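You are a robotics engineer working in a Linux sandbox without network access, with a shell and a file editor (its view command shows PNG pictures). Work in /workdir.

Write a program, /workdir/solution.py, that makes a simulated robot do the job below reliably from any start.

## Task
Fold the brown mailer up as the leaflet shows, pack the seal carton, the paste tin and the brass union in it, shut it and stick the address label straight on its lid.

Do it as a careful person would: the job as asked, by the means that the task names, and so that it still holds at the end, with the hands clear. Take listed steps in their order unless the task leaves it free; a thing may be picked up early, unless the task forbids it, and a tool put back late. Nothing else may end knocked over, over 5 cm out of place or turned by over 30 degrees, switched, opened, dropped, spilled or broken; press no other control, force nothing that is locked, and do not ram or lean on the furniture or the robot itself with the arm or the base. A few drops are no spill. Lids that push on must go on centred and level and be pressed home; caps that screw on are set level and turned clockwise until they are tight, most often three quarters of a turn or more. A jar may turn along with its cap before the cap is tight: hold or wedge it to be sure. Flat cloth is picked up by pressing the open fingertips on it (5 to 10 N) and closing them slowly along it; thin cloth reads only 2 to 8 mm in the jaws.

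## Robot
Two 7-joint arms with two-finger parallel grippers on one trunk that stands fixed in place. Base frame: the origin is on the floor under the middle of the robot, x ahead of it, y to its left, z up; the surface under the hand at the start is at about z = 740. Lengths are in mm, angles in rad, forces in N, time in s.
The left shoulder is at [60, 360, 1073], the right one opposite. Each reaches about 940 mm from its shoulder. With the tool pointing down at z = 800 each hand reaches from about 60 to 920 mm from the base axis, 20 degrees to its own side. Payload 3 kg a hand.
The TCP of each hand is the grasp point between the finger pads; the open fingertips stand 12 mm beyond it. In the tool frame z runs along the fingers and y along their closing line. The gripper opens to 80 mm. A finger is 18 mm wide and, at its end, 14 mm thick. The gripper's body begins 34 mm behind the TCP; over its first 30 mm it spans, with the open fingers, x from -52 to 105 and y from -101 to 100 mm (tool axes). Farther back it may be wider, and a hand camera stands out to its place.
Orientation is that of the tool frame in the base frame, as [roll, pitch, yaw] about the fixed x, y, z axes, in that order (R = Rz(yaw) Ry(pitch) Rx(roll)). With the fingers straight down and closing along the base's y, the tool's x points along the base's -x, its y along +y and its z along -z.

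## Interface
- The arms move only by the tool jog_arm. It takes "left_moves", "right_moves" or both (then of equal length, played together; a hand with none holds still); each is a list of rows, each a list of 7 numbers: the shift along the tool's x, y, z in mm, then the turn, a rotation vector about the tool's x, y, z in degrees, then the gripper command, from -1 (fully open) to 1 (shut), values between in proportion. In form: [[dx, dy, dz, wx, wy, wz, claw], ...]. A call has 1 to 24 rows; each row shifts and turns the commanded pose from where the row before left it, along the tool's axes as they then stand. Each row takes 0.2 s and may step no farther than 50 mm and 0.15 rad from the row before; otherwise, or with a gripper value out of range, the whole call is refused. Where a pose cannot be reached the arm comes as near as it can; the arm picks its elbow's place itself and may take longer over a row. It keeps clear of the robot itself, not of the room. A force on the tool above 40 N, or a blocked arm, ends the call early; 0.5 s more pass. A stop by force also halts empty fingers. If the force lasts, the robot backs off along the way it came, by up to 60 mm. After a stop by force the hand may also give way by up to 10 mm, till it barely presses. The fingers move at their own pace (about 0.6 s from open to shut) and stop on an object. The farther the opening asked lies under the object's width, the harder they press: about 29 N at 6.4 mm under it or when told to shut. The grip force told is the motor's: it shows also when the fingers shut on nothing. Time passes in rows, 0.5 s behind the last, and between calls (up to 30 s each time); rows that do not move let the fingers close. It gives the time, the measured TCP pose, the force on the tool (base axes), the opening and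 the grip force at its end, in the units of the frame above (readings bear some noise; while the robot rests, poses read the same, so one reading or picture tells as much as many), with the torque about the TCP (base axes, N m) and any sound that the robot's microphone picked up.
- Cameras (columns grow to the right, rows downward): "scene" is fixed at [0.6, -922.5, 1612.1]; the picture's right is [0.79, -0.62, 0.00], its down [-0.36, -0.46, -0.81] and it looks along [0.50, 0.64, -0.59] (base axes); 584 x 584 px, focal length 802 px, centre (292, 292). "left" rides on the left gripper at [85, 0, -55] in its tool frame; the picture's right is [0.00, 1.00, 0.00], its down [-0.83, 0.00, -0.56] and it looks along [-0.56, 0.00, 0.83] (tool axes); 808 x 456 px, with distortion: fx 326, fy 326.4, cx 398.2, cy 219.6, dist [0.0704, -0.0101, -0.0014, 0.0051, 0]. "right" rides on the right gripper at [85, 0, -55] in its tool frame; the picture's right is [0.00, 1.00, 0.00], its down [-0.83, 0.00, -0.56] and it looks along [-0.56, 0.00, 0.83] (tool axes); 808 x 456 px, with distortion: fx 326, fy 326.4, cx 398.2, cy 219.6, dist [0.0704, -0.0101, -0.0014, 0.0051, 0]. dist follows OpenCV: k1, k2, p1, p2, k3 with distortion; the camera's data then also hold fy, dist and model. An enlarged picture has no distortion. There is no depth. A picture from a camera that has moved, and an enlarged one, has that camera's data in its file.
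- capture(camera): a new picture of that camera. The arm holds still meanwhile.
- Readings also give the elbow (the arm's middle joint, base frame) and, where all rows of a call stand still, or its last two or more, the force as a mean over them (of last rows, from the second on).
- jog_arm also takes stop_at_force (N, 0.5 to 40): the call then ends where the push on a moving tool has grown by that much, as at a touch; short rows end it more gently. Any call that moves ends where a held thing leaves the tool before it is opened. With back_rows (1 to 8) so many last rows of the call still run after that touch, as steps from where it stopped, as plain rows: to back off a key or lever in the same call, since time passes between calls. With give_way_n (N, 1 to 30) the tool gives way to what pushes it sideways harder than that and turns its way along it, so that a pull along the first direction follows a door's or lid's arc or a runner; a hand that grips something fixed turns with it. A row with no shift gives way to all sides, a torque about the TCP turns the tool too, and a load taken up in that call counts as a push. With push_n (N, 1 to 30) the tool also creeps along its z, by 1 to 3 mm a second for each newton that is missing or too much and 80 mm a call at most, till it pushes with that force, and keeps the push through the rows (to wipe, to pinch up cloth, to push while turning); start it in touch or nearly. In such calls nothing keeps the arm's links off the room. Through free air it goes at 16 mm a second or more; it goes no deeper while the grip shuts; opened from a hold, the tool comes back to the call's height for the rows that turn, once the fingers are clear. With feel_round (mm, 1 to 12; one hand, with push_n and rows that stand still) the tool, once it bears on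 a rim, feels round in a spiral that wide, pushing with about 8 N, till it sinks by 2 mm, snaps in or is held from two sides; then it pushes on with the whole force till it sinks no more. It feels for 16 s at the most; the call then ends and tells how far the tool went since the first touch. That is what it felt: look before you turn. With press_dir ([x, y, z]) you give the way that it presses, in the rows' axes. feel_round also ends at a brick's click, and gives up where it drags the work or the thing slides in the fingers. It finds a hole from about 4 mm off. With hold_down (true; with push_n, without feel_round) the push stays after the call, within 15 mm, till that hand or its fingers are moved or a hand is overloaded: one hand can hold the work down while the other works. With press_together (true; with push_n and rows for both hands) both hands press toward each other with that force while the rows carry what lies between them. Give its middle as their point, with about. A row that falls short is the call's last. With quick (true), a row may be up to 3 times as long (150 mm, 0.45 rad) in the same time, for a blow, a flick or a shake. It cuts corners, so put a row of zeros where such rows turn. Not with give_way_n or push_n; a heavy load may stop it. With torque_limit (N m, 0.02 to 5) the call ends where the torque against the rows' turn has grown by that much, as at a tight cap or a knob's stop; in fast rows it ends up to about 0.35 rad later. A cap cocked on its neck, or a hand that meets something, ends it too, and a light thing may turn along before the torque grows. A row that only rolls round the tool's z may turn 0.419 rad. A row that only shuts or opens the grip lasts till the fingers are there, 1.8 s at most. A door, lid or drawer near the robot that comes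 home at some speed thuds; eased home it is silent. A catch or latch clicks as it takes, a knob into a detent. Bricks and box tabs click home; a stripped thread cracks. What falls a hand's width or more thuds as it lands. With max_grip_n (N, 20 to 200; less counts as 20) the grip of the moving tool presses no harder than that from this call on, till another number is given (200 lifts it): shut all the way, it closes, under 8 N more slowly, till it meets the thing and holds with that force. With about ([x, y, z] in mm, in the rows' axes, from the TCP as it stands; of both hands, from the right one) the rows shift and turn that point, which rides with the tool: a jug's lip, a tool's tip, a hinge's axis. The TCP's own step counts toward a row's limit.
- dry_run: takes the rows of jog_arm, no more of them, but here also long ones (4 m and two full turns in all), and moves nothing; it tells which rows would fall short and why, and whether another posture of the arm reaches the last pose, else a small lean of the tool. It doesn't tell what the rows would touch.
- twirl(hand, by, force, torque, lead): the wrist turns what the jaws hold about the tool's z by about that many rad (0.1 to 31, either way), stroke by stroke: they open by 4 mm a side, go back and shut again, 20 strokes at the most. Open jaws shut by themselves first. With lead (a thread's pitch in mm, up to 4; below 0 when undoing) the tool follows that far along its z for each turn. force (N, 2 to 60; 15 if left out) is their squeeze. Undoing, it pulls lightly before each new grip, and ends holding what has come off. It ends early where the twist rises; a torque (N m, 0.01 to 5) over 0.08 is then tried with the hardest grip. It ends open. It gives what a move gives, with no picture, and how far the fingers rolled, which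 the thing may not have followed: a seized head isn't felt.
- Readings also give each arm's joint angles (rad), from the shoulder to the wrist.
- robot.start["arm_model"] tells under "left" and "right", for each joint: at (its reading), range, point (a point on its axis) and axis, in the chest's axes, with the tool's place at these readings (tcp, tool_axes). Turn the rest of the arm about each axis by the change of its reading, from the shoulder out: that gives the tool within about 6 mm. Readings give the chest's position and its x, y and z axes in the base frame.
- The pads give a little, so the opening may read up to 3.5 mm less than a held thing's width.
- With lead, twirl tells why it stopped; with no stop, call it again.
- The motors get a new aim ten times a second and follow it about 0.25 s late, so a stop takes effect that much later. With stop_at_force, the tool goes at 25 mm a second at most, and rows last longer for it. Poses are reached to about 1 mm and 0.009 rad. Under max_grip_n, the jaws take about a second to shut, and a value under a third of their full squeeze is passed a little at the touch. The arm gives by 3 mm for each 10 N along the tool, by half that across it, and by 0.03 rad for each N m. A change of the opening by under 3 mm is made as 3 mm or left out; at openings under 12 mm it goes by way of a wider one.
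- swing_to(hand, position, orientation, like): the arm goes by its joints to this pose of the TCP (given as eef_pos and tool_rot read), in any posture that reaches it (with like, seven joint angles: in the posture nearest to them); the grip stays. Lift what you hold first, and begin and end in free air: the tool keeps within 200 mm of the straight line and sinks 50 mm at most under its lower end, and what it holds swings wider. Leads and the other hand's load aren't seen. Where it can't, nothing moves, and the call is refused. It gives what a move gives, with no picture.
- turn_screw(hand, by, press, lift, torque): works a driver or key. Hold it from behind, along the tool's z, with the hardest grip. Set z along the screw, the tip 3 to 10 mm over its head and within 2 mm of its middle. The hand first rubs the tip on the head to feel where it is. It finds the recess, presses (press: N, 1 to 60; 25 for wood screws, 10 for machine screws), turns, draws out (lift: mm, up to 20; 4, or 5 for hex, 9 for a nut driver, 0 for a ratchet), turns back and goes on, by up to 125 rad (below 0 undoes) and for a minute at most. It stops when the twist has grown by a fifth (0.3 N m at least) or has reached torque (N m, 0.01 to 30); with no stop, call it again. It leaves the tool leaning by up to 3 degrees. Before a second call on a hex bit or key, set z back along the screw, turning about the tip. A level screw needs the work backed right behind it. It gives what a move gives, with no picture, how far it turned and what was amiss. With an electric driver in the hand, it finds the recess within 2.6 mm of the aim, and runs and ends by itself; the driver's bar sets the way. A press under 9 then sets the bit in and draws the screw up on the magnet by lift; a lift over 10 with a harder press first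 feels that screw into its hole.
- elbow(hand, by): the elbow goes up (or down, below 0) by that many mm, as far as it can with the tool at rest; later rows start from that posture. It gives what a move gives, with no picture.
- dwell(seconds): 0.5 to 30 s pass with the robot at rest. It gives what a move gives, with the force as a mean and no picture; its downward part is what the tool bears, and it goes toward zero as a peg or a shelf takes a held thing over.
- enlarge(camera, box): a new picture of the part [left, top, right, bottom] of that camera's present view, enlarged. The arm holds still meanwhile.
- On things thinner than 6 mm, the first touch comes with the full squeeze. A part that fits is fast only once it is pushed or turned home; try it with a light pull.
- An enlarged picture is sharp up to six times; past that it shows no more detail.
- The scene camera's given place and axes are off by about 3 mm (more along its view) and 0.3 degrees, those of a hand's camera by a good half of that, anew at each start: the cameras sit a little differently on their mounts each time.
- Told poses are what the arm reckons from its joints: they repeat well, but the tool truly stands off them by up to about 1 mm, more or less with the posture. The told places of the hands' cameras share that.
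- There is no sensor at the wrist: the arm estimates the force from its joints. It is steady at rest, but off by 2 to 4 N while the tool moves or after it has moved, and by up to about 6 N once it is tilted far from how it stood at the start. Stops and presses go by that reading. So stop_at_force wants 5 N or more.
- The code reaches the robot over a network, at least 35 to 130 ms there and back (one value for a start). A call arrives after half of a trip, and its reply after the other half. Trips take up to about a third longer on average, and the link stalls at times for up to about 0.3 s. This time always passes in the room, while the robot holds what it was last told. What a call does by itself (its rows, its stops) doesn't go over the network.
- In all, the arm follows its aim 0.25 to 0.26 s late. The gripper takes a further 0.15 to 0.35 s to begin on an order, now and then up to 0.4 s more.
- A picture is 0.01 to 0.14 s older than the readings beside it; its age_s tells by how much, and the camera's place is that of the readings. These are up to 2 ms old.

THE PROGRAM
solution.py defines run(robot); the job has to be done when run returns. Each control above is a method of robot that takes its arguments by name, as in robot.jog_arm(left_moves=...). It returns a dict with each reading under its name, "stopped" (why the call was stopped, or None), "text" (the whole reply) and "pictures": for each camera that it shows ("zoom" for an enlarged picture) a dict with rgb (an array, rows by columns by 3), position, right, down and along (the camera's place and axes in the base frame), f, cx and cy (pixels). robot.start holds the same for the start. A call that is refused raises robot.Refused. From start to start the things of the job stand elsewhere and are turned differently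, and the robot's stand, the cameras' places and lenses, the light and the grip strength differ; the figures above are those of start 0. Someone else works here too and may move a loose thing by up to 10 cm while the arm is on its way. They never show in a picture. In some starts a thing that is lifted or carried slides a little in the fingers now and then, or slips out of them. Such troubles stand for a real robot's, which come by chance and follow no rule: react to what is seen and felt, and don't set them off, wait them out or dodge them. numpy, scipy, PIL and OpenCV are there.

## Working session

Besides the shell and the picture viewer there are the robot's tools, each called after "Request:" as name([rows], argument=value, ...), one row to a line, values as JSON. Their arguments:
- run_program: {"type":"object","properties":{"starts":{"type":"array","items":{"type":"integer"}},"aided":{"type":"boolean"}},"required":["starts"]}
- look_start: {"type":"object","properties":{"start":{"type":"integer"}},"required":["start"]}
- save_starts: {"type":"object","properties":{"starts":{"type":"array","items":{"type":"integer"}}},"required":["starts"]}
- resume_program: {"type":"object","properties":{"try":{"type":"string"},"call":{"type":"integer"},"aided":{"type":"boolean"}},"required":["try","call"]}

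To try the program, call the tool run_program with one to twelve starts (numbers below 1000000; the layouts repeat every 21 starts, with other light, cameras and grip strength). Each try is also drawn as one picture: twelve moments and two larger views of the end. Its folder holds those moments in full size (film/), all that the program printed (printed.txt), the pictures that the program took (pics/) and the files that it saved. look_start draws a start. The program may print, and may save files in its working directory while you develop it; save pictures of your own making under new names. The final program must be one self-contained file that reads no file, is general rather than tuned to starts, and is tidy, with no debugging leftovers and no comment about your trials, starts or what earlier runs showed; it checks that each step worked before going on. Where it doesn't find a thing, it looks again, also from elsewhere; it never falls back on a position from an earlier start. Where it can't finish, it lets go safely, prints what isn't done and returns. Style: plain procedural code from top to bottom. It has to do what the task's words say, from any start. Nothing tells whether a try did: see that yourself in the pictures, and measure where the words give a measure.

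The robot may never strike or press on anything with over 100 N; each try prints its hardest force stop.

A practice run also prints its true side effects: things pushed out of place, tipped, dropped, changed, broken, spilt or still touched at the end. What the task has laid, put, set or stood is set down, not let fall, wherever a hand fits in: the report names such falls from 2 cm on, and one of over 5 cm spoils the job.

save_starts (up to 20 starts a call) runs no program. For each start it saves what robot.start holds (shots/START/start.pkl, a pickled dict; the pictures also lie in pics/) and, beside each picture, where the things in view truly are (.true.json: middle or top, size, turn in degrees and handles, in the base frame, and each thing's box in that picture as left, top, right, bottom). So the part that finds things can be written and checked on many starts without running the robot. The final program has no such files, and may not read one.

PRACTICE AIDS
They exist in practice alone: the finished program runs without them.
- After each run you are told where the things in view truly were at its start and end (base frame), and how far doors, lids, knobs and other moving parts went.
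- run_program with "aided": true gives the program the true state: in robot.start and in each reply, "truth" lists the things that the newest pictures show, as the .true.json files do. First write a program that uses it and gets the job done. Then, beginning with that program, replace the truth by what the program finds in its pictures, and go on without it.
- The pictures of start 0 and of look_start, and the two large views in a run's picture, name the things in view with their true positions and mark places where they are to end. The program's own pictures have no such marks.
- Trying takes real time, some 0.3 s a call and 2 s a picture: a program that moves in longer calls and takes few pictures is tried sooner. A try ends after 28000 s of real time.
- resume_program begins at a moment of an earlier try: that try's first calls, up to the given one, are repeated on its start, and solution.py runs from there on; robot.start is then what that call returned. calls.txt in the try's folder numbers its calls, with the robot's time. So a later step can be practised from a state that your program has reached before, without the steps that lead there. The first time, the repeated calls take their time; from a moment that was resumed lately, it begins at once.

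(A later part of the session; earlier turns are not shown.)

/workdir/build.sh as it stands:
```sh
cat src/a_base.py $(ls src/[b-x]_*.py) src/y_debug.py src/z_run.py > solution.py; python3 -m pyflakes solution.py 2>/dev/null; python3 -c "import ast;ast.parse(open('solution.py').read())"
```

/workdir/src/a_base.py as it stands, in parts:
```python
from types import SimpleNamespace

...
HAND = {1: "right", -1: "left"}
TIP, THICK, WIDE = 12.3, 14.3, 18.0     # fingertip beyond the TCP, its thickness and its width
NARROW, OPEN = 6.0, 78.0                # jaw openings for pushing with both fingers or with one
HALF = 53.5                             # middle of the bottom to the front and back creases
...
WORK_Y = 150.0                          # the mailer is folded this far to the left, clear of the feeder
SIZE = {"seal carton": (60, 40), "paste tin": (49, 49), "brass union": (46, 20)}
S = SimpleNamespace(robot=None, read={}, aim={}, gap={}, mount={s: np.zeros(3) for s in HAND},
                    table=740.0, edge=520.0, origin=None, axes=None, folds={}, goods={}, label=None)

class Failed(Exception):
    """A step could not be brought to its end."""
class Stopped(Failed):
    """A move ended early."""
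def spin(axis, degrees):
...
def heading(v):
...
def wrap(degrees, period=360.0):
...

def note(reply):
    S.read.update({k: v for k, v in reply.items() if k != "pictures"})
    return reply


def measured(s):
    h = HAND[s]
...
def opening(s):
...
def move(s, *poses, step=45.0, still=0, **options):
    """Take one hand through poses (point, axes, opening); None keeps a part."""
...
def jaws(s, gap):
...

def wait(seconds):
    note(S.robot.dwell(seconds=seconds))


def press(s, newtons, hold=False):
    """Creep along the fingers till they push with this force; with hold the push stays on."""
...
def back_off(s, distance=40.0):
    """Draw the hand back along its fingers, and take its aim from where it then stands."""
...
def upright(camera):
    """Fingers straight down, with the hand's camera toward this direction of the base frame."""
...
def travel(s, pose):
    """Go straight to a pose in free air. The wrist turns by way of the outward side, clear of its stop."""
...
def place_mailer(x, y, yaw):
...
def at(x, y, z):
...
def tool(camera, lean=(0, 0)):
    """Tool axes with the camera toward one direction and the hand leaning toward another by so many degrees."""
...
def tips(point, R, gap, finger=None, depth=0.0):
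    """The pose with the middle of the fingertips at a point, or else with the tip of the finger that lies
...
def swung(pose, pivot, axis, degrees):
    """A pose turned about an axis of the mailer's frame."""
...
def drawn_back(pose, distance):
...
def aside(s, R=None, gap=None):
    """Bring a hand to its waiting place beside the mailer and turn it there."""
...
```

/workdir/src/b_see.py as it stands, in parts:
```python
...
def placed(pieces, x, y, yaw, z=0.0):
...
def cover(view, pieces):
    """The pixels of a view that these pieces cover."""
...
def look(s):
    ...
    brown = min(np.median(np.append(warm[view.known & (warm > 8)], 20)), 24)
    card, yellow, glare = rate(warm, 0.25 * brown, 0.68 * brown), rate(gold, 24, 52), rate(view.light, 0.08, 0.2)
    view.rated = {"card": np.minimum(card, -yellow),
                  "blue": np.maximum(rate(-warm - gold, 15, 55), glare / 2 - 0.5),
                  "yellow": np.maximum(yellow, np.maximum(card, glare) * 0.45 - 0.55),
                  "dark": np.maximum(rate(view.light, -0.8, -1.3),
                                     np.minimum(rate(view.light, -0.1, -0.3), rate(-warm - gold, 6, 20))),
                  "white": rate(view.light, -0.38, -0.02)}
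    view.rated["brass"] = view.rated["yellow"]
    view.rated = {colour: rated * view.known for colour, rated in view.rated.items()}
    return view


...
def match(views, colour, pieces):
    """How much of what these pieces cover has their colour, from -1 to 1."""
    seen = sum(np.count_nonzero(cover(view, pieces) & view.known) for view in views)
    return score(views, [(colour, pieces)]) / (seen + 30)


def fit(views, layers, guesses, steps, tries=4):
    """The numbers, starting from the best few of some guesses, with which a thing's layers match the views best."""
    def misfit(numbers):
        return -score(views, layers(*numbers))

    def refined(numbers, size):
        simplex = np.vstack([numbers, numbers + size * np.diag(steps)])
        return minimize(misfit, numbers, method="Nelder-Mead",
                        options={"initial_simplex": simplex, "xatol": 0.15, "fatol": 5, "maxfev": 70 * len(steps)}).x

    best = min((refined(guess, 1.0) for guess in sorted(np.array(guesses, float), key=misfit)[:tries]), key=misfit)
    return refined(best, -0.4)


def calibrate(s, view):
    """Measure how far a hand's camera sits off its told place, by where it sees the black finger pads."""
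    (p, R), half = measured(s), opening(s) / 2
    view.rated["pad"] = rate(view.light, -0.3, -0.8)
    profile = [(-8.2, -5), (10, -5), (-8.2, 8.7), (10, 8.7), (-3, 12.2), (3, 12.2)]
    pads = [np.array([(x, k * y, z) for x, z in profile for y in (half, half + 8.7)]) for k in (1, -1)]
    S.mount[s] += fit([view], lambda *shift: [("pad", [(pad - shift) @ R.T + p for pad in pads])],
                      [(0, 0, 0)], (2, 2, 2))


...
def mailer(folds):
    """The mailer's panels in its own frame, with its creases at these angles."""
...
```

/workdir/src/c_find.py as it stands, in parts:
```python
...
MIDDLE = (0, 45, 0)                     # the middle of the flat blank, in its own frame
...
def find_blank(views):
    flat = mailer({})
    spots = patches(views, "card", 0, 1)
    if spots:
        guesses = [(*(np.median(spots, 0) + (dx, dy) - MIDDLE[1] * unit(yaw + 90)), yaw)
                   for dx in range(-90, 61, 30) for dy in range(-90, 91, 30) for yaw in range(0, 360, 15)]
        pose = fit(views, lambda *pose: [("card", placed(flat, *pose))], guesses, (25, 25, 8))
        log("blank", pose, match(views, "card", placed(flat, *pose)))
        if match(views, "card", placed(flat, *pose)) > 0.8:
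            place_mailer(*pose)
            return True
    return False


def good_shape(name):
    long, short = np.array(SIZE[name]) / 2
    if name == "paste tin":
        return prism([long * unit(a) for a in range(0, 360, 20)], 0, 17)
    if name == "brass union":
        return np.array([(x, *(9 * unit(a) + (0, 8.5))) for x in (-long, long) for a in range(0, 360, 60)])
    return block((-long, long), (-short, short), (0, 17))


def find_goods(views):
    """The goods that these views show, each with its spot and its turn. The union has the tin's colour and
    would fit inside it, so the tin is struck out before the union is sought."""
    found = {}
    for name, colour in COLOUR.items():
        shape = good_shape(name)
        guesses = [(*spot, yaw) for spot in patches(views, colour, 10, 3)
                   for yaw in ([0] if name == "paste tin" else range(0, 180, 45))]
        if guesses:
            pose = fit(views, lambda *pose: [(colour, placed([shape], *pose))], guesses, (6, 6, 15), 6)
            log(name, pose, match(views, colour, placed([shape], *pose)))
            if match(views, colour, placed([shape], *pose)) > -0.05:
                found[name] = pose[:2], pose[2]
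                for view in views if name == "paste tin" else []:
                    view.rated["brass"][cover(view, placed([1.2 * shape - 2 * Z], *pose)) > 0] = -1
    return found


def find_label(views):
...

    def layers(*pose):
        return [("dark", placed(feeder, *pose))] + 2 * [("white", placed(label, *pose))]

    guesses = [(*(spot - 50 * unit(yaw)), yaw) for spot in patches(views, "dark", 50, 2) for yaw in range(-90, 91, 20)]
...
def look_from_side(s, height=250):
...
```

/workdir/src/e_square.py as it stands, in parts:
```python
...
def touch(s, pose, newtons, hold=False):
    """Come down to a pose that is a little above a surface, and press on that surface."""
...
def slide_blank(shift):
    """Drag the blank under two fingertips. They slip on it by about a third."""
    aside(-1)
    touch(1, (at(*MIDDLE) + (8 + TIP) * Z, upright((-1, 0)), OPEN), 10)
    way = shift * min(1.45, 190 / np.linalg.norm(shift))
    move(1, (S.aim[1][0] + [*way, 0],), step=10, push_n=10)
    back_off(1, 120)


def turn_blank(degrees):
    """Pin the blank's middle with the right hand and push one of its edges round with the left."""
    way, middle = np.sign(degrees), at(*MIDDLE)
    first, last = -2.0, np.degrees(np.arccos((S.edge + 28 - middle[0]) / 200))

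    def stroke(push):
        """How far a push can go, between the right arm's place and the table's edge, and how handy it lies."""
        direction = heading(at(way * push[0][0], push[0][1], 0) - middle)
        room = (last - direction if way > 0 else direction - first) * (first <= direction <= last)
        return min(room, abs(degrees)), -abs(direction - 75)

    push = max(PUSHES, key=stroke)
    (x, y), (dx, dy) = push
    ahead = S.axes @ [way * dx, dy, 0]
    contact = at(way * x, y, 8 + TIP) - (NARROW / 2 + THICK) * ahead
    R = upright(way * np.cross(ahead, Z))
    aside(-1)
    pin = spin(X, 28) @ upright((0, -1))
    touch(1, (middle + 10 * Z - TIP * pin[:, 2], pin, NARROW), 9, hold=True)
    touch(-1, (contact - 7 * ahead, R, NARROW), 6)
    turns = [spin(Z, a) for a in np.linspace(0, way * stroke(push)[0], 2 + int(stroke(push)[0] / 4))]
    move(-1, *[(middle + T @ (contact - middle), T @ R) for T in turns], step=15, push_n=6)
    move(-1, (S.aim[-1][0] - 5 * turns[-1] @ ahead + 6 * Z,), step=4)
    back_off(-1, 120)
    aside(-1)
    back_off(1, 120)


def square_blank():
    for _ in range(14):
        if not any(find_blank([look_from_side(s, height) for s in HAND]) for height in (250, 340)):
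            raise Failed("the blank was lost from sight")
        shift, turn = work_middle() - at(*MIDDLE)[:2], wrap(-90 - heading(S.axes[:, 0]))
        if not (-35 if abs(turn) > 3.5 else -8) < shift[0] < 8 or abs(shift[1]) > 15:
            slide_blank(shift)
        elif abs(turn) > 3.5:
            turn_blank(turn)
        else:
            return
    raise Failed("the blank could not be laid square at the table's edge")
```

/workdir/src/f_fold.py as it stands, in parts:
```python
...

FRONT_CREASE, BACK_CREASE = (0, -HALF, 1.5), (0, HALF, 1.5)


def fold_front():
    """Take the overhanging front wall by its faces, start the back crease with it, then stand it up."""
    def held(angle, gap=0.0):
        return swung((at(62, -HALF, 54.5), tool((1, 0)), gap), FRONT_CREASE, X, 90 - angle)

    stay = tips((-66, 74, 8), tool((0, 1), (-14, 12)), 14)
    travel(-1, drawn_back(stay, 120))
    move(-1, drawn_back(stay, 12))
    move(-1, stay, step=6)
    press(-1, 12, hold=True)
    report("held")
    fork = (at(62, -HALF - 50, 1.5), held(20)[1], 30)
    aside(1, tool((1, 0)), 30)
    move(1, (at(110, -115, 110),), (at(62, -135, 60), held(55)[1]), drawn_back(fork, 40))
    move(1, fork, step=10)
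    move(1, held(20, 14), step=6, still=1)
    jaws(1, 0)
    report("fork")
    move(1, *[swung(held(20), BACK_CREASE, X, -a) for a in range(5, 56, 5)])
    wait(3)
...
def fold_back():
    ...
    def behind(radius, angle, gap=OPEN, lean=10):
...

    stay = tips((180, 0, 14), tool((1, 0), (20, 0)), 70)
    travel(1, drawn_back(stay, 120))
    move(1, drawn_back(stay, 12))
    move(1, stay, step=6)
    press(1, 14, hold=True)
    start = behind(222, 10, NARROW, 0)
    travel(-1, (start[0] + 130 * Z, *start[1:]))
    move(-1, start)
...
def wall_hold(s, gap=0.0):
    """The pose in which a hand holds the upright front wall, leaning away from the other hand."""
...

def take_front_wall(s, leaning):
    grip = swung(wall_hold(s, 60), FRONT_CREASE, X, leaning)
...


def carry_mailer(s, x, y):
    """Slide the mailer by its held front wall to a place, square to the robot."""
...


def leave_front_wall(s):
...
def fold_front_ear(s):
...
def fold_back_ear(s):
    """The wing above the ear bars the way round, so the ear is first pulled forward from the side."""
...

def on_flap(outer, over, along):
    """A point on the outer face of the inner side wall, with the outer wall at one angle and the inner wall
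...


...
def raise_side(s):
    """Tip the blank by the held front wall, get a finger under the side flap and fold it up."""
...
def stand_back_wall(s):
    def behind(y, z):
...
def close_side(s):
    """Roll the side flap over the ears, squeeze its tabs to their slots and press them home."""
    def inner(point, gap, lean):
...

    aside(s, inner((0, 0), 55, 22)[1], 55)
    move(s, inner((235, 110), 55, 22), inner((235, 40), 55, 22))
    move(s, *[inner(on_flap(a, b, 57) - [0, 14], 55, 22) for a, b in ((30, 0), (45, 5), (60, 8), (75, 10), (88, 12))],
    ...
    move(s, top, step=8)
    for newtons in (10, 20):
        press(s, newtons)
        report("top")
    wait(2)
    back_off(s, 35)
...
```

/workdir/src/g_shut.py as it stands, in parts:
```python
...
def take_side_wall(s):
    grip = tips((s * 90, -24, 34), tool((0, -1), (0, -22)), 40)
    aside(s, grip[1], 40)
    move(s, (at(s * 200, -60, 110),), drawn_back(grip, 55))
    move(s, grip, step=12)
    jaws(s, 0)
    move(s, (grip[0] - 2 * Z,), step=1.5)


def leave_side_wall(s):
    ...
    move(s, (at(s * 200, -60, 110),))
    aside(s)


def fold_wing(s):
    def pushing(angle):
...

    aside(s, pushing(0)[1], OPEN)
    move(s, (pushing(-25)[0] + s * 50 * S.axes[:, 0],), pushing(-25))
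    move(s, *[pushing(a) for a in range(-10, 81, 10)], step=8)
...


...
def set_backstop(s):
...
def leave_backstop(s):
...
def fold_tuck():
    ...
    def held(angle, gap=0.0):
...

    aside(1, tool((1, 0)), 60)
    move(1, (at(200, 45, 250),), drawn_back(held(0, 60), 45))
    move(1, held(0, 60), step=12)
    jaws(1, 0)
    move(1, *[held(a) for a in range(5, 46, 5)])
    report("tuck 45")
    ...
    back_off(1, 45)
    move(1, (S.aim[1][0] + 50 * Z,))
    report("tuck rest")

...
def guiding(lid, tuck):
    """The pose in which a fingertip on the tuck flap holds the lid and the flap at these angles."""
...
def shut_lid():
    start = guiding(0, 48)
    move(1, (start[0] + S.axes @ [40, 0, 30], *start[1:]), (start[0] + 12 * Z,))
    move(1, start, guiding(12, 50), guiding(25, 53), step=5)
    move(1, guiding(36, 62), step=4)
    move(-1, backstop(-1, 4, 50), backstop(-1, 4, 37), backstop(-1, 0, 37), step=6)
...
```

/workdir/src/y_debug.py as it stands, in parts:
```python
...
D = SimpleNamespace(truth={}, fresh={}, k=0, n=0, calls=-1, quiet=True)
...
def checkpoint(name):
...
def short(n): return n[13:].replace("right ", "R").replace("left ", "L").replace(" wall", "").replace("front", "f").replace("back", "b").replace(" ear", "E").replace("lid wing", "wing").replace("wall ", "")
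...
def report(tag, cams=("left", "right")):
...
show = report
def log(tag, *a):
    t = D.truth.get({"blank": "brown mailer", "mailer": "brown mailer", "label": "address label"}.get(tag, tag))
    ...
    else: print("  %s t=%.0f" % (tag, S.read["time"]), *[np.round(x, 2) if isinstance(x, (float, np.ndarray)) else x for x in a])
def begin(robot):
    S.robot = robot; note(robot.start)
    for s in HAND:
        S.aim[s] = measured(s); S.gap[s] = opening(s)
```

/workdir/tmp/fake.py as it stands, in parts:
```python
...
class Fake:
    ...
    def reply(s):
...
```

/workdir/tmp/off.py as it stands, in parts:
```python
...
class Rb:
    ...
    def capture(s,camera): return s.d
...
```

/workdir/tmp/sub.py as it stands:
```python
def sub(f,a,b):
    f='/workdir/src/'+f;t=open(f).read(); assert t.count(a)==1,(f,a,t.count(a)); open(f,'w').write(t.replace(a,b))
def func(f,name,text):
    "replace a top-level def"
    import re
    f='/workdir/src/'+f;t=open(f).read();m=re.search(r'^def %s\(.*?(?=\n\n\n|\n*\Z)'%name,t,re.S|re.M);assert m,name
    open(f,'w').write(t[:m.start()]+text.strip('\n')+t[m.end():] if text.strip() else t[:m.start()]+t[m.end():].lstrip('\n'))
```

View /workdir/tmp/a.png

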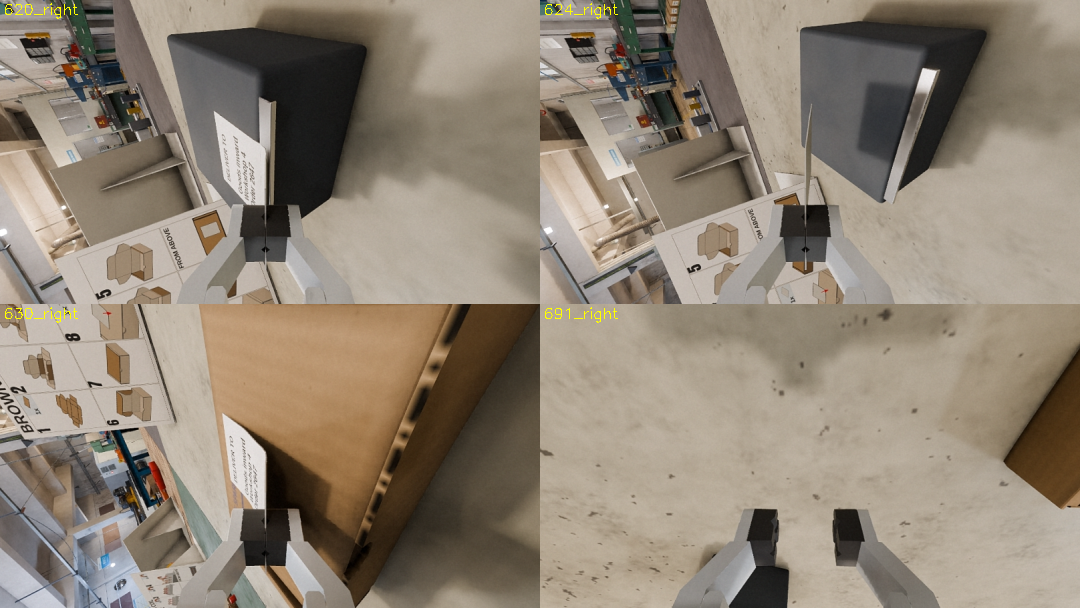

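```bash
cd /workdir; cp -r src src_059; cd tmp; python3 - <<'E'
from sub import *
# ---- base
sub('a_base.py','origin=None, axes=None, folds={}, goods={}, label=None)','origin=None, axes=None, folds={}, goods={}, label=None, clicks=0)')
func('a_base.py','note','''
def note(reply):
    S.read.update({k: v for k, v in reply.items() if k != "pictures"})
    S.clicks += sum(line.count("click") for line in reply.get("text", "").splitlines() if line.startswith("heard"))
    return reply
''')
sub('a_base.py','''def wait(seconds):''','''def bite(s, thinnest, thickest):
    """Shut the jaws, and make sure by their opening that they hold what they should."""
    move(s, (None, None, 0), still=5)
    log("bite", opening(s))
    if not thinnest <= opening(s) <= thickest:
        raise Stopped("the %s hand missed its grip" % HAND[s])


def wait(seconds):''')
open('/workdir/src/a_base.py','a').write('''

def free_hands():
    """After a move that ended early: let go of the card, draw both hands back and bring them aside."""
    for _ in range(3):
        for action in (lambda s: jaws(s, max(S.gap[s], 30)), lambda s: back_off(s, 60 * (S.aim[s][0][2] < S.table + 230)),
                       aside):
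            for s in HAND:
                with suppress(Stopped):
                    action(s)
        if all(abs(S.aim[s][0][1] - S.origin[1]) > 280 for s in HAND):
            return
''')
sub('a_base.py','from types import','from contextlib import suppress\nfrom types import')
# ---- seeing
func('b_see.py','score','''
def score(views, colour, pieces):
    masks = [cover(view, pieces) for view in views]
    return sum(cv2.mean(view.rated[colour], mask)[0] * cv2.countNonZero(mask) for view, mask in zip(views, masks))
''')
sub('b_see.py','score(views, [(colour, pieces)]) / (seen','score(views, colour, pieces) / (seen')
func('b_see.py','fit','''
def fit(merit, guesses, steps, tries=4):
    """The numbers with the highest merit, sought from the best few of some guesses."""
    def misfit(numbers):
        return -merit(*numbers)

    def refined(numbers, size):
        simplex = np.vstack([numbers, numbers + size * np.diag(steps)])
        return minimize(misfit, numbers, method="Nelder-Mead",
                        options={"initial_simplex": simplex, "xatol": 0.15, "fatol": 5, "maxfev": 70 * len(steps)}).x

    best = min((refined(guess, 1.0) for guess in sorted(np.array(guesses, float), key=misfit)[:tries]), key=misfit)
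    return refined(best, -0.4)
''')
sub('b_see.py','''    S.mount[s] += fit([view], lambda *shift: [("pad", [(pad - shift) @ R.T + p for pad in pads])],
                      [(0, 0, 0)], (2, 2, 2))''','''    S.mount[s] += fit(lambda *shift: score([view], "pad", [(pad - shift) @ R.T + p for pad in pads]),
                      [(0, 0, 0)], (2, 2, 2))''')
sub('b_see.py','''    view.rated["brass"] = view.rated["yellow"]
''','''    view.rated["brass"] = view.rated["yellow"]
    view.rated["paper"] = np.minimum(view.rated["white"], -card)
''')
sub('c_find.py','fit(views, lambda *pose: [("card", placed(flat, *pose))], guesses','fit(lambda *pose: score(views, "card", placed(flat, *pose)), guesses')
sub('c_find.py','fit(views, lambda *pose: [(colour, placed([shape], *pose))], guesses','fit(lambda *pose: score(views, colour, placed([shape], *pose)), guesses')
sub('c_find.py','''    def layers(*pose):
        return [("dark", placed(feeder, *pose))] + 2 * [("white", placed(label, *pose))]
''','''    def merit(*pose):
        return score(views, "dark", placed(feeder, *pose)) + 2 * score(views, "white", placed(label, *pose))
''')
sub('c_find.py','fit(views, layers, guesses','fit(merit, guesses')
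sub('c_find.py','    flat = mailer({})\n','    flat = mailer(S.folds)\n')
sub('c_find.py','def good_shape(name):','''def find_mailer(views, expected):
    """Measure where the mailer lies and how far some of its creases are folded. A crease that the outline
    tells nothing about is taken to stand as expected."""
    names, hoped = list(expected), np.array(list(expected.values()), float)

    def pieces(x, y, yaw, *angles):
        return placed(mailer({**S.folds, **dict(zip(names, angles))}), x, y, yaw)

    def merit(*numbers):
        return score(views, "card", pieces(*numbers)) - 3 * np.abs(numbers[3:] - hoped).sum()

    best = max(([*(S.origin[:2] + (dx, dy)), heading(S.axes[:, 0]), *angles]
                for angles in (hoped, [S.folds.get(name, 0) for name in names])
                for dx in range(-100, 101, 25) for dy in range(-100, 101, 25)), key=lambda numbers: merit(*numbers))
    for _ in range(2):
        best[:3] = fit(lambda *pose: merit(*pose, *best[3:]), [best[:3]], (10, 10, 6))
        for k in range(3, len(best)):
            best[k] = max(range(-10, 126, 5), key=lambda angle: merit(*best[:k], angle, *best[k + 1:]))
    best = fit(merit, [best], (2, 2, 1) + (5,) * len(names))
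    log("mailer", best[:3], match(views, "card", pieces(*best)), dict(zip(names, best[3:])))
    if match(views, "card", pieces(*best)) < 0.7:
        return False
    place_mailer(*best[:3])
    S.folds.update(zip(names, best[3:]))
    return True


def good_shape(name):''')
open('/workdir/src/c_find.py','a').write('''

def inspect(expected, sides=HAND):
    """Look at the mailer from its sides, and from higher up if that does not show it."""
    if not any(find_mailer([look_from_side(s, height) for s in sides], expected) for height in (250, 340)):
        raise Failed("the mailer was lost from sight")
''')
# ---- squaring
sub('e_square.py','step=10, push_n=10)','step=4.5, push_n=10)')
sub('e_square.py','step=15, push_n=6)','step=3.6, push_n=6)')
sub('e_square.py','''        if not (-35 if abs(turn) > 3.5 else -8) < shift[0] < 8 or abs(shift[1]) > 15:
            slide_blank(shift)
        elif abs(turn) > 3.5:
            turn_blank(turn)
        else:
            return
''','''        try:
            if not (-35 if abs(turn) > 3.5 else -8) < shift[0] < 8 or abs(shift[1]) > 15:
                slide_blank(shift)
            elif abs(turn) > 3.5:
                turn_blank(turn)
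            else:
                return
        except Stopped:
            free_hands()
''')
sub('e_square.py','2 + int(stroke(push)[0] / 4))]','2 + int(stroke(push)[0] / 3))]')
# ---- folding
sub('f_fold.py','''    stay = tips((-66, 74, 8), tool((0, 1), (-14, 12)), 14)
    travel(-1, drawn_back(stay, 120))
    move(-1, drawn_back(stay, 12))
    move(-1, stay, step=6)
    press(-1, 12, hold=True)
    report("held")
    fork = (at(62, -HALF - 50, 1.5), held(20)[1], 30)
    aside(1, tool((1, 0)), 30)
''','''    present = max(S.folds.get("front", 0), 0)
    fork = (held(present)[0] + 3 * held(present)[1][:, 2], held(max(present, 20))[1], 30)
    aside(1, tool((1, 0)), 30)
    aside(-1, tool((0, 1)), 14)
    touch(-1, tips((-66, 74, 8), tool((0, 1), (-14, 12)), 14), 12, hold=True)
    report("held")
''')
sub('f_fold.py','''    move(1, held(20, 14), step=6, still=1)
    jaws(1, 0)
    report("fork")
''','''    move(1, held(max(present, 20), 14), step=6, still=1)
    bite(1, *CARD)
    report("fork")
    move(1, *[held(a) for a in np.linspace(max(present, 20), 20, 6)])
''')
sub('f_fold.py','''(0, HALF, 1.5)
''','''(0, HALF, 1.5)
CARD = 0.8, 6.0                         # what the jaws read with one thickness of card between them
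WORK_X = 560.0
''')
sub('f_fold.py','''    stay = tips((180, 0, 14), tool((1, 0), (20, 0)), 70)
    travel(1, drawn_back(stay, 120))
    move(1, drawn_back(stay, 12))
    move(1, stay, step=6)
    press(1, 14, hold=True)
    start = behind(222, 10, NARROW, 0)
''','''    aside(-1)
    touch(1, tips((180, 0, 14), tool((1, 0), (20, 0)), 70), 14, hold=True)
    start = behind(222, 10, NARROW, 0)
''')
func('f_fold.py','take_front_wall','''
def take_front_wall(s):
    """Grip the front wall, stand it upright and slide the mailer by it to the working place."""
    grip = swung(wall_hold(s, 60), FRONT_CREASE, X, 90 - np.clip(S.folds["front"], 65, 90))
    aside(-s)
    aside(s, grip[1], 60)
    high = drawn_back(grip, 70)
    move(s, (high[0] - 25 * S.axes[:, 1],), (drawn_back(grip, 30)[0] - 8 * S.axes[:, 1],))
    move(s, grip, step=12)
    bite(s, *CARD)
    move(s, wall_hold(s), step=4)
    if np.linalg.norm(S.origin[:2] - (WORK_X, WORK_Y)) > 12 or abs(wrap(heading(S.axes[:, 0]) + 90)) > 4:
        place_mailer(WORK_X, WORK_Y, -90)
        move(s, (wall_hold(s)[0] + Z, wall_hold(s)[1]), step=5)
    move(s, (wall_hold(s)[0] - 2 * Z,), step=1.5)
    report("wall taken")
''')
func('f_fold.py','carry_mailer','')
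sub('f_fold.py','def on_flap(','''def fold_ears(s):
    take_front_wall(-s)
    if S.folds.get(HAND[s] + " front ear", 0) < 70:
        fold_front_ear(s)
    if S.folds.get(HAND[s] + " back ear", 0) < 70:
        fold_back_ear(s)
    aside(s)
    leave_front_wall(-s)


def on_flap(''')
sub('f_fold.py','''    for newtons in (10, 20):
        press(s, newtons)
        report("top")
''','''    for newtons in (10, 20) if S.clicks >= clicks + 2 else (10, 20, 27):
        press(s, newtons)
        report("top")
''')
sub('f_fold.py','''    aside(s, inner((0, 0), 55, 22)[1], 55)
''','''    clicks = S.clicks
    aside(s, inner((0, 0), 55, 22)[1], 55)
''')
open('/workdir/src/f_fold.py','a').write('''

def fold_side(s):
    take_front_wall(-s)
    raise_side(s)
    dev_look(s)
    if S.folds["back"] < 84:
        stand_back_wall(s)
    close_side(s)
    aside(s)
    leave_front_wall(-s)
''')
# ---- shutting
sub('g_shut.py','''    aside(s, grip[1], 40)
''','''    aside(-s)
    aside(s, grip[1], 40)
''')
sub('g_shut.py','''    jaws(s, 0)
    move(s, (grip[0]''','''    bite(s, 5, 15)
    move(s, (grip[0]''')
sub('g_shut.py','''    aside(s, pushing(0)[1], OPEN)
''','''    take_side_wall(-s)
    aside(s, pushing(0)[1], OPEN)
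''')
sub('g_shut.py','''    aside(s)
    report("wing rest")''','''    aside(s)
    leave_side_wall(-s)
    report("wing rest")''')
sub('g_shut.py','''    aside(1, tool((1, 0)), 60)
''','''    aside(1, tool((1, 0)), 60)
    set_backstop(-1)
''')
sub('g_shut.py','    jaws(1, 0)\n','    bite(1, *CARD)\n')
sub('g_shut.py','''    move(1, (S.aim[1][0] + 50 * Z,))
    report("tuck rest")''','''    move(1, (S.aim[1][0] + 50 * Z,), (at(200, 25, 250),))
    leave_backstop(-1)
    report("tuck rest")''')
sub('g_shut.py','''    start = guiding(0, 48)
''','''    start = guiding(0, 48)
    travel(1, (at(200, 25, 250), *start[1:]))
    set_backstop(-1)
''')
E
cat > /workdir/src/x_main.py <<'E'


# ---------------------------------------------------------------- the job

def fold(action, folds, others=()):
    """Repeat an action till its creases are seen to stand far enough. Each crease comes with the angle that is
    expected and the least that will do; other creases may have been moved by the way."""
    for _ in range(3):
        try:
            action()
        except Stopped:
            free_hands()
        inspect({**{name: S.folds.get(name, 0) for name in others}, **{name: folds[name][0] for name in folds}})
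        if all(S.folds[name] >= least for name, (_, least) in folds.items()):
            return
    raise Failed("it did not stay folded: " + ", ".join(folds))


def fold_walls():
    fold(lambda: (square_blank(), fold_front()), {"front": (69, 55), "back": (22, 12)}, ["lid"])
    checkpoint("front")
    fold(fold_back, {"back": (87, 72)}, ["front", "lid", "tuck"])
    checkpoint("back")


def fold_sides():
    for s in (-1, 1):
        fold(lambda: fold_ears(s), {HAND[s] + ear: (94, 70) for ear in (" front ear", " back ear")},
             ["front", "back", "lid"])
        checkpoint("ears%d" % s)
    for s in (1, -1):
        fold(lambda: fold_side(s), {HAND[s] + " outer": (90, 82), HAND[s] + " top": (90, 45), HAND[s] + " inner": (90, 45)},
             ["front", "back", "lid"])
        checkpoint("side%d" % s)


def shut_mailer():
    for s in (-1, 1):
        fold(lambda: fold_wing(s), {HAND[s] + " wing": (96, 80)}, ["lid", "tuck"])
        checkpoint("wing%d" % s)
    fold(fold_tuck, {"tuck": (48, 35)}, ["lid"])
    checkpoint("tuck")
    fold(shut_lid, {"lid": (90, 84), "tuck": (90, 75)})
    checkpoint("shut")
E
cd /workdir; python3 - <<'E'
import sys;sys.path.insert(0,'tmp')
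from sub import *
func('y_debug.py','begin','''
def begin(robot):
    S.robot = robot; note(robot.start)
    for s in HAND:
        S.aim[s] = measured(s); S.gap[s] = opening(s)
def dev_look(s):
    look_from_side(s); print("  raised:", angles(D.fresh), "d", (S.axes.T @ (np.array(D.truth["brown mailer"]["centre"]) - S.origin)).round(), D.truth["brown mailer"]["yaw"])
''')
t=open('src/y_debug.py').read();i=t.index('def log(');j=t.index('def begin(')
t=t[:i]+'''def tname(n):
    side, _, part = n.partition(" ")
    return "brown mailer " + ({"front": "front wall", "back": "back wall", "lid": "lid", "tuck": "tuck flap"}[n] if not part else side + " " + {"wing": "lid wing", "outer": "outer wall", "inner": "inner wall", "top": "wall top"}.get(part, part))
def log(tag, *a):
    t = D.truth.get({"blank": "brown mailer", "mailer": "brown mailer", "label": "address label"}.get(tag, tag))
    if t is not None:
        e = np.array(a[0][:3]) - [*t["centre"][:2], t["yaw"] + 90 * (tag == "label")]; e[2] = wrap(e[2], 180 if tag in SIZE else 360) * (tag != "paste tin")
        if tag in SIZE and (tag not in D.fresh or a[1] < -0.05 or (abs(e) < 5).all()): return
        print("  %s t=%.0f" % (tag, S.read["time"]), np.array(a[0]).round(), "err", e, "%.2f" % a[1],
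              *["%s=%.0f/%.0f" % (short(tname(n)), v, D.truth.get(tname(n), {}).get("now", 999)) for n, v in (a[2].items() if tag == "mailer" else [])])
    else: print("  %s t=%.0f" % (tag, S.read["time"]), *[np.round(x, 2) if isinstance(x, (float, np.ndarray)) else {k: round(v) for k, v in x.items()} if isinstance(x, dict) else x for x in a])
'''+t[j:]
open('src/y_debug.py','w').write(t)
E
./go.sh 'survey(); park_goods(); checkpoint("parked"); fold_walls(); fold_sides()'
```

```text
(no output)
```

Request:
run_program(starts=[15], aided=true)

```text
start 15: the program crashed; ended at 602 s after 428 calls; force stops 11, the hardest at 81 N; side effects: none; picture: runs/060_start15/film.png
truly, at the start (base frame, mm): brown mailer middle [652.0, -99.0, 741.0], turned -1.0 degrees; seal carton middle [858.0, 158.0, 748.0], turned 73.0 degrees; brown mailer inside top [652.0, -95.0, 743.0], turned -1.0 degrees; paste tin middle [510.0, 237.0, 748.0], turned 138.0 degrees; brass union middle [712.0, 218.0, 748.0], turned 166.0 degrees; address label middle [592.0, -377.0, 815.0], turned -62.0 degrees; label feeder middle [632.0, -355.0, 777.0], turned -62.0 degrees; brown mailer front wall middle [650.0, -181.0, 741.0], turned to 0.0 degrees (shut 90.0, open 0.0); brown mailer left front ear middle [537.0, -177.0, 741.0], turned to -0.0 degrees (shut 90.0, open 0.0); brown mailer tuck flap middle [658.0, 142.0, 741.0], turned to -0.0 degrees (shut 90.0, open 0.0); brown mailer left outer wall middle [529.0, -96.0, 741.0], turned to -0.0 degrees (shut 90.0, open 0.0); brown mailer left lid wing middle [553.0, 68.0, 741.0], turned to 0.0 degrees (shut 90.0, open 0.0); brown mailer left wall top middle [497.0, -95.0, 741.0], turned to 0.0 degrees (shut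 90.0, open 0.0); brown mailer lid middle [656.0, 64.0, 741.0], turned to -0.0 degrees (shut 90.0, open 0.0); brown mailer right front ear middle [763.0, -183.0, 741.0], turned to -0.0 degrees (shut 90.0, open 0.0); brown mailer left inner wall middle [465.0, -94.0, 741.0], turned to 0.0 degrees (shut 90.0, open 0.0)
truly, at the end (base frame, mm): brown mailer middle [515.0, 110.0, 742.0], turned -45.0 degrees; seal carton middle [724.0, 484.0, 748.0], turned 74.0 degrees; brown mailer inside top [518.0, 113.0, 743.0], turned -45.0 degrees; paste tin middle [724.0, 365.0, 749.0], turned 138.0 degrees; brass union middle [829.0, 365.0, 748.0], turned 166.0 degrees; address label middle [592.0, -377.0, 815.0], turned -62.0 degrees; brown mailer left lid wing middle [557.0, 300.0, 742.0], turned to 0.0 degrees (shut 90.0, open 0.0); brown mailer right front ear middle [539.0, -27.0, 742.0], turned to 0.0 degrees (shut 90.0, open 0.0); brown mailer left back ear middle [491.0, 248.0, 742.0], turned to 0.0 degrees (shut 90.0, open 0.0); label feeder middle [632.0, -355.0, 777.0], turned -62.0 degrees; brown mailer right inner wall middle [648.0, -21.0, 742.0], turned to 0.0 degrees (shut 90.0, open 0.0); brown mailer right wall top middle [625.0, 2.0, 742.0], turned to 0.0 degrees (shut 90.0, open 0.0); brown mailer right outer wall middle [602.0, 24.0, 742.0], turned to -0.0 degrees (shut 90.0, open 0.0); brown mailer tuck flap middle [684.0, 282.0, 742.0], turned to 0.0 degrees (shut 90.0, open 0.0); brown mailer front wall middle [457.0, 52.0, 742.0], turned to 0.0 degrees (shut 90.0, open 0.0); brown mailer left inner wall middle [382.0, 241.0, 741.0], turned to -0.0 degrees (shut 90.0, open 0.0)
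truly, parts that move: brown mailer front wall turns from 90 (shut) to 0 (open) degrees: 0 at the start, 0 to 0 on the way, 0 at the end; brown mailer left front ear turns from 90 (shut) to 0 (open) degrees: -0 at the start, -0 to -0 on the way, 0 at the end; brown mailer tuck flap turns from 90 (shut) to 0 (open) degrees: -0 at the start, -0 to -0 on the way, 0 at the end; brown mailer left outer wall turns from 90 (shut) to 0 (open) degrees: -0 at the start, -0 to -0 on the way, 0 at the end; brown mailer left lid wing turns from 90 (shut) to 0 (open) degrees: 0 at the start, 0 to 0 on the way, 0 at the end; brown mailer left wall top turns from 90 (shut) to 0 (open) degrees: 0 at the start, 0 to 0 on the way, -0 at the end; brown mailer lid turns from 90 (shut) to 0 (open) degrees: -0 at the start, -0 to -0 on the way, 0 at the end; brown mailer right front ear turns from 90 (shut) to 0 (open) degrees: -0 at the start, -0 to -0 on the way, 0 at the end
7
  !! left t=367 stopped in row 5 (left hand): the force on the tool passed its limit at 81 N (the readings err [-239.4  112.2   -7.6] [] [-0.3  0.5  0.2  2.5 -0.4  0.2 -1.5]
  blank t=386 [560. 105. 345.] err [ 1.6  1.1 -0.2] 0.97
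  !! left t=404 stopped in row 3 (left hand): the force on the tool passed its limit at 46 N (the readings err [-233.6  114.    -7.8] [] [-0.3  0.5  0.2  2.4 -0.4  0.2 -1.5]
  blank t=424 [563. 105. 343.] err [ 1.   0.8 -0.1] 0.97
  !! left t=446 stopped in row 18 (left hand): the force on the tool passed its limit at 41 N (the reading err [-172.7  117.8   -7.8] [] [-0.3  0.6  0.3  2.2 -0.5  0.4 -1.8]
  blank t=466 [557. 106. 327.] err [ 1.8  0.5 -0.2] 0.97
  blank t=491 [512. 114. 327.] err [ 0.8  0.5 -0.1] 0.97
  !! left t=510 stopped in row 3 (left hand): the force on the tool passed its limit at 40 N (the readings err [-168.4  118.6   -7.7] [] [-0.3  0.5  0.3  2.3 -0.5  0.3 -1.8]
  blank t=529 [514. 112. 325.] err [ 2.   1.1 -0. ] 0.97
  !! left t=549 stopped in row 6 (left hand): the force on the tool passed its limit at 52 N (the readings err [-152.7  114.8   -7.7] [] [-0.4  0.6  0.3  2.3 -0.5  0.4 -1.8]
  blank t=570 [517. 111. 321.] err [ 1.8  0.4 -0.2] 0.97
  !! left t=590 stopped in row 8 (left hand): the force on the tool passed its limit at 40 N (the readings err [-133.4  110.6   -7.7] [] [-0.5  0.7  0.4  2.2 -0.6  0.4 -1.8]
Traceback (most recent call last):
  File "solution.py", line 1288, in run
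    survey(); park_goods(); checkpoint("parked"); fold_walls(); fold_sides()
                                                  ~~~~~~~~~~^^
  File "solution.py", line 1200, in fold_walls
    fold(lambda: (square_blank(), fold_front()), {"front": (69, 55), "back": (22, 12)}, ["lid"])
    ~~~~^^^^^^^^^^^^^^^^^^^^^^^^^^^^^^^^^^^^^^^^^^^^^^^^^^^^^^^^^^^^^^^^^^^^^^^^^^^^^^^^^^^^^^^^
  File "solution.py", line 1190, in fold
    action()
    ~~~~~~^^
  File "solution.py", line 1200, in <lambda>
    fold(lambda: (square_blank(), fold_front()), {"front": (69, 55), "back": (22, 12)}, ["lid"])
                  ~~~~~~~~~~~~^^
  File "solution.py", line 737, in square_blank
    raise Failed("the blank could not be laid square at the table's edge")
<run_path>.Failed: the blank could not be laid square at the table's edge
```

```bash
cd /workdir; grep -n '!!\|blank' runs/060_start15/printed.txt | cut -c1-110 | head -20; awk '$1>352 && $1<372' runs/060_start15/joints.txt; grep -n -B3 -A1 '^[0-9]* 36[5-8]' runs/060_start15/calls.txt | cut -c1-200; ls runs/060_start15/film
```

```text
1:  blank t=16 [654. -98.  -1.] err [ 2.   0.9 -0. ] 0.97
8:  blank t=83 [652. -98.  -2.] err [ 0.2  0.5 -0.7] 0.95
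9:  blank t=117 [584.  20. 358.] err [-0.1  0.3 -0.7] 0.95
10:  blank t=152 [539. 107. 359.] err [ 0.3  0.9 -0.4] 0.96
11:  !! left t=171 stopped in row 3 (left hand): the force on the tool passed its limit at 67 N (the readings 
12:  blank t=191 [542. 107.  -3.] err [ 0.2  0.4 -0.2] 0.97
13:  !! left t=210 stopped in row 3 (left hand): the force on the tool passed its limit at 40 N (the readings 
14:  blank t=230 [545. 106. 354.] err [ 0.8  0.3 -0.6] 0.97
15:  !! left t=250 stopped in row 4 (left hand): the force on the tool passed its limit at 40 N (the readings 
16:  blank t=269 [548. 107.  -8.] err [ 0.8  0.6 -0.4] 0.97
17:  !! left t=288 stopped in row 3 (left hand): the force on the tool passed its limit at 41 N (the readings 
18:  blank t=307 [551. 106. -10.] err [ 0.5  0.2 -0. ] 0.97
19:  !! left t=326 stopped in row 4 (left hand): the force on the tool passed its limit at 64 N (the readings 
20:  blank t=348 [555. 106. 348.] err [ 0.2  0.5 -0.5] 0.97
21:  !! left t=367 stopped in row 5 (left hand): the force on the tool passed its limit at 81 N (the readings 
22:  blank t=386 [560. 105. 345.] err [ 1.6  1.1 -0.2] 0.97
23:  !! left t=404 stopped in row 3 (left hand): the force on the tool passed its limit at 46 N (the readings 
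24:  blank t=424 [563. 105. 343.] err [ 1.   0.8 -0.1] 0.97
25:  !! left t=446 stopped in row 18 (left hand): the force on the tool passed its limit at 41 N (the reading 
26:  blank t=466 [557. 106. 327.] err [ 1.8  0.5 -0.2] 0.97
352.8 [-0.5  0.2  0.3  2.4 -0.1  0.5 -1.6] [-0.6  0.5  1.3  2.  -0.6  1.  -0.7] [-1.1  0.4 -1.3] [ 0.9  0.4 -0.1]
354.5 [-0.5  0.2  0.3  2.4 -0.1  0.5 -1.6] [-0.2  1.   1.   1.9 -0.7  0.5 -0.5] [-0.5  0.  -2.1] [0.7 1.5 1.7]
355.7 [-0.5  0.2  0.3  2.4 -0.1  0.5 -1.6] [-0.   1.1  0.8  1.7 -0.8  0.4 -0.5] [-0.5 -0.3 -1.2] [0.5 0.7 2.3]
356.8 [-0.5  0.2  0.3  2.4 -0.1  0.5 -1.6] [ 0.   1.2  0.8  1.7 -0.8  0.4 -0.5] [-0.9 -0.2 -1.7] [-0.9  0.   1.7]
358.6 [-0.5  0.2  0.3  2.4 -0.1  0.5 -1.6] [ 0.   1.2  0.8  1.6 -0.8  0.4 -0.5] [-0.8 -0.4 -1.7] [-0.9 -2.4  8.9]
359.4 [-0.5  0.2  0.3  2.4 -0.1  0.5 -1.6] [ 0.   1.2  0.8  1.6 -0.8  0.4 -0.5] [-0.9 -0.4 -1.7] [-0.7 -2.2  8.7]
361.2 [-0.4  0.1  0.4  2.6 -0.1  0.5 -1.7] [ 0.   1.2  0.8  1.6 -0.8  0.4 -0.5] [ 0.7  0.5 -2.2] [ 0.  -0.4  8.1]
362.5 [-0.3  0.4  0.2  2.5 -0.4  0.2 -1.5] [ 0.   1.2  0.8  1.6 -0.8  0.4 -0.5] [-0.7 -0.7 -0.6] [-0.8 -1.9  9.1]
363.5 [-0.3  0.4  0.2  2.5 -0.4  0.2 -1.5] [ 0.   1.2  0.8  1.6 -0.8  0.4 -0.5] [-1.  -0.5 -1.3] [-1.1 -2.6  8.9]
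365.4 [-0.2  0.5  0.2  2.5 -0.4  0.2 -1.5] [ 0.   1.2  0.8  1.6 -0.8  0.4 -0.5] [-3.1  0.2  8.6] [-0.8 -2.1 10. ]
366.9 [-0.3  0.5  0.2  2.5 -0.4  0.2 -1.5] [ 0.   1.2  0.8  1.6 -0.8  0.4 -0.5] [ 0.  -0.8 -0.8] [0.  0.2 2.1]
368.8 [-0.3  0.5  0.2  2.5 -0.4  0.2 -1.5] [ 0.   1.2  0.8  1.6 -0.8  0.4 -0.5] [ 0.6 -0.3 -2.4] [-0.1  0.3  1.7]
370.6 [-0.3  0.5  0.2  2.5 -0.4  0.2 -1.5] [ 0.   1.2  0.8  1.6 -0.8  0.4 -0.5] [ 0.8  0.4 -0.7] [0.1 0.1 2.2]
254-254 361.2 s jog_arm
255-255 362.5 s jog_arm
256-256 363.5 s jog_arm
257:257 365.4 s jog_arm
258:258 366.9 s jog_arm
259:259 368.8 s jog_arm
260-260 370.6 s jog_arm
00_0s.png
01_26s.png
02_60s.png
03_82s.png
04_108s.png
05_154s.png
06_194s.png
07_269s.png
08_333s.png
09_412s.png
10_565s.png
11_602s.png
```

View /workdir/runs/059_start15/film.png

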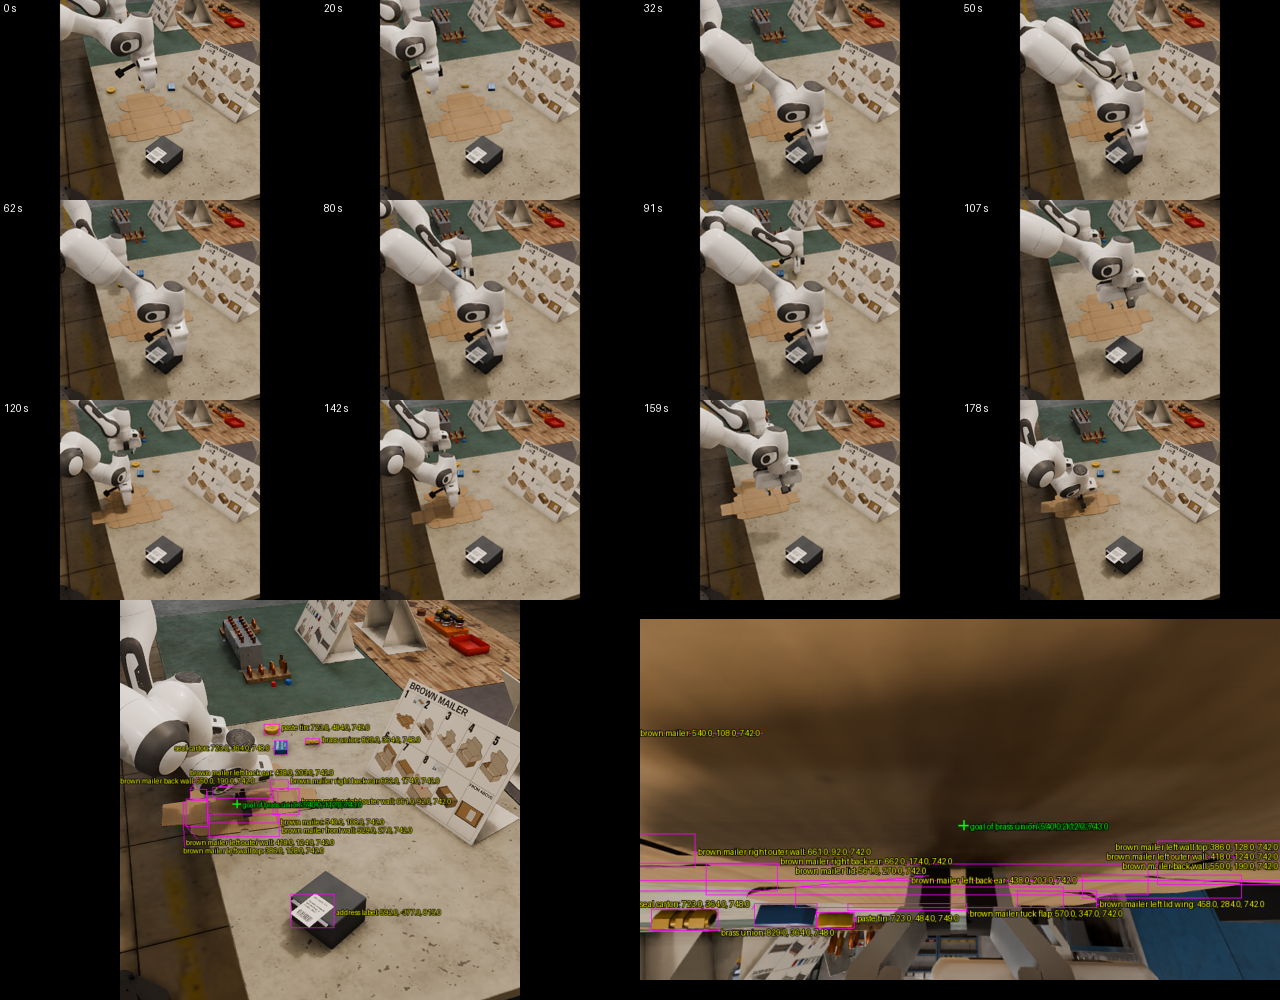

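```bash
cd /workdir
sed -n '243,252p' runs/060_start15/calls.txt; cat > src/z_run.py <<'E'
def stroke(kind, deg):
    t = D.truth["brown mailer"]; place_mailer(*t["centre"][:2], t["yaw"]); way = np.sign(deg)
    middle = at(*MIDDLE); ahead = S.axes @ [-way, 0, 0]
    contact = at(way * 77, 235, 0) - (NARROW / 2 + THICK) * ahead
    R = upright(way * np.cross(ahead, Z))
    if kind == "table": contact = contact + 70 * S.axes[:, 1]
    if "lean" in kind: R = spin(np.cross(Z, ahead), 12) @ R; contact = contact + 3.5 * Z
    contact = contact - TIP * R[:, 2] + 8 * Z
    pin = spin(X, 24) @ upright((0, -1))
    aside(-1)
    touch(1, (middle + 10 * Z - TIP * pin[:, 2], pin, NARROW), 9, hold=True)
    touch(-1, (contact - 7 * ahead, R, NARROW), 6)
    z0 = measured(-1)[0][2]; opts = {"push_n": 6}
    if "hover" in kind:
        back_off(-1, 6); contact[2] = z0 + 1.2; opts = {}
        move(-1, (contact - 7 * ahead, R), step=1.5)
    turns = [spin(Z, a) for a in np.linspace(0, deg, 10)]; zs = []
    try:
        for part in (turns[:3], turns[3:6], turns[6:]):
            move(-1, *[(middle + T @ (contact - middle), T @ R) for T in part], step=6, **opts); zs.append(measured(-1)[0][2] - z0)
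    except Stopped: pass
    back_off(-1, 100); aside(-1); back_off(1, 100); note(S.robot.capture(camera="right"))
    print(kind, deg, "z0 %.1f" % z0, np.array(zs), "turned", D.truth["brown mailer"]["yaw"] - t["yaw"])
def debug_stop(s, reply, p): print("   !!", (reply["stopped"] or "reach")[:80])
def run(robot):
    begin(robot); S.edge = 428; note(robot.capture(camera="right"))
    for kind, deg in (("table", -30), ("hover", -30), ("hover", 30), ("lean", -30), ("lean", 30), ("hover lean", -30), ("hover lean", 30), ("hover", -40), ("hover", 40)):
        stroke(kind, deg)
E
sh build.sh
```

```text
243 346.2 s jog_arm
244 347.8 s jog_arm
245 348.0 s capture
246 350.5 s jog_arm
247 351.9 s jog_arm
248 352.8 s jog_arm
249 354.5 s jog_arm
250 355.7 s jog_arm
251 356.8 s jog_arm
252 358.6 s jog_arm
```

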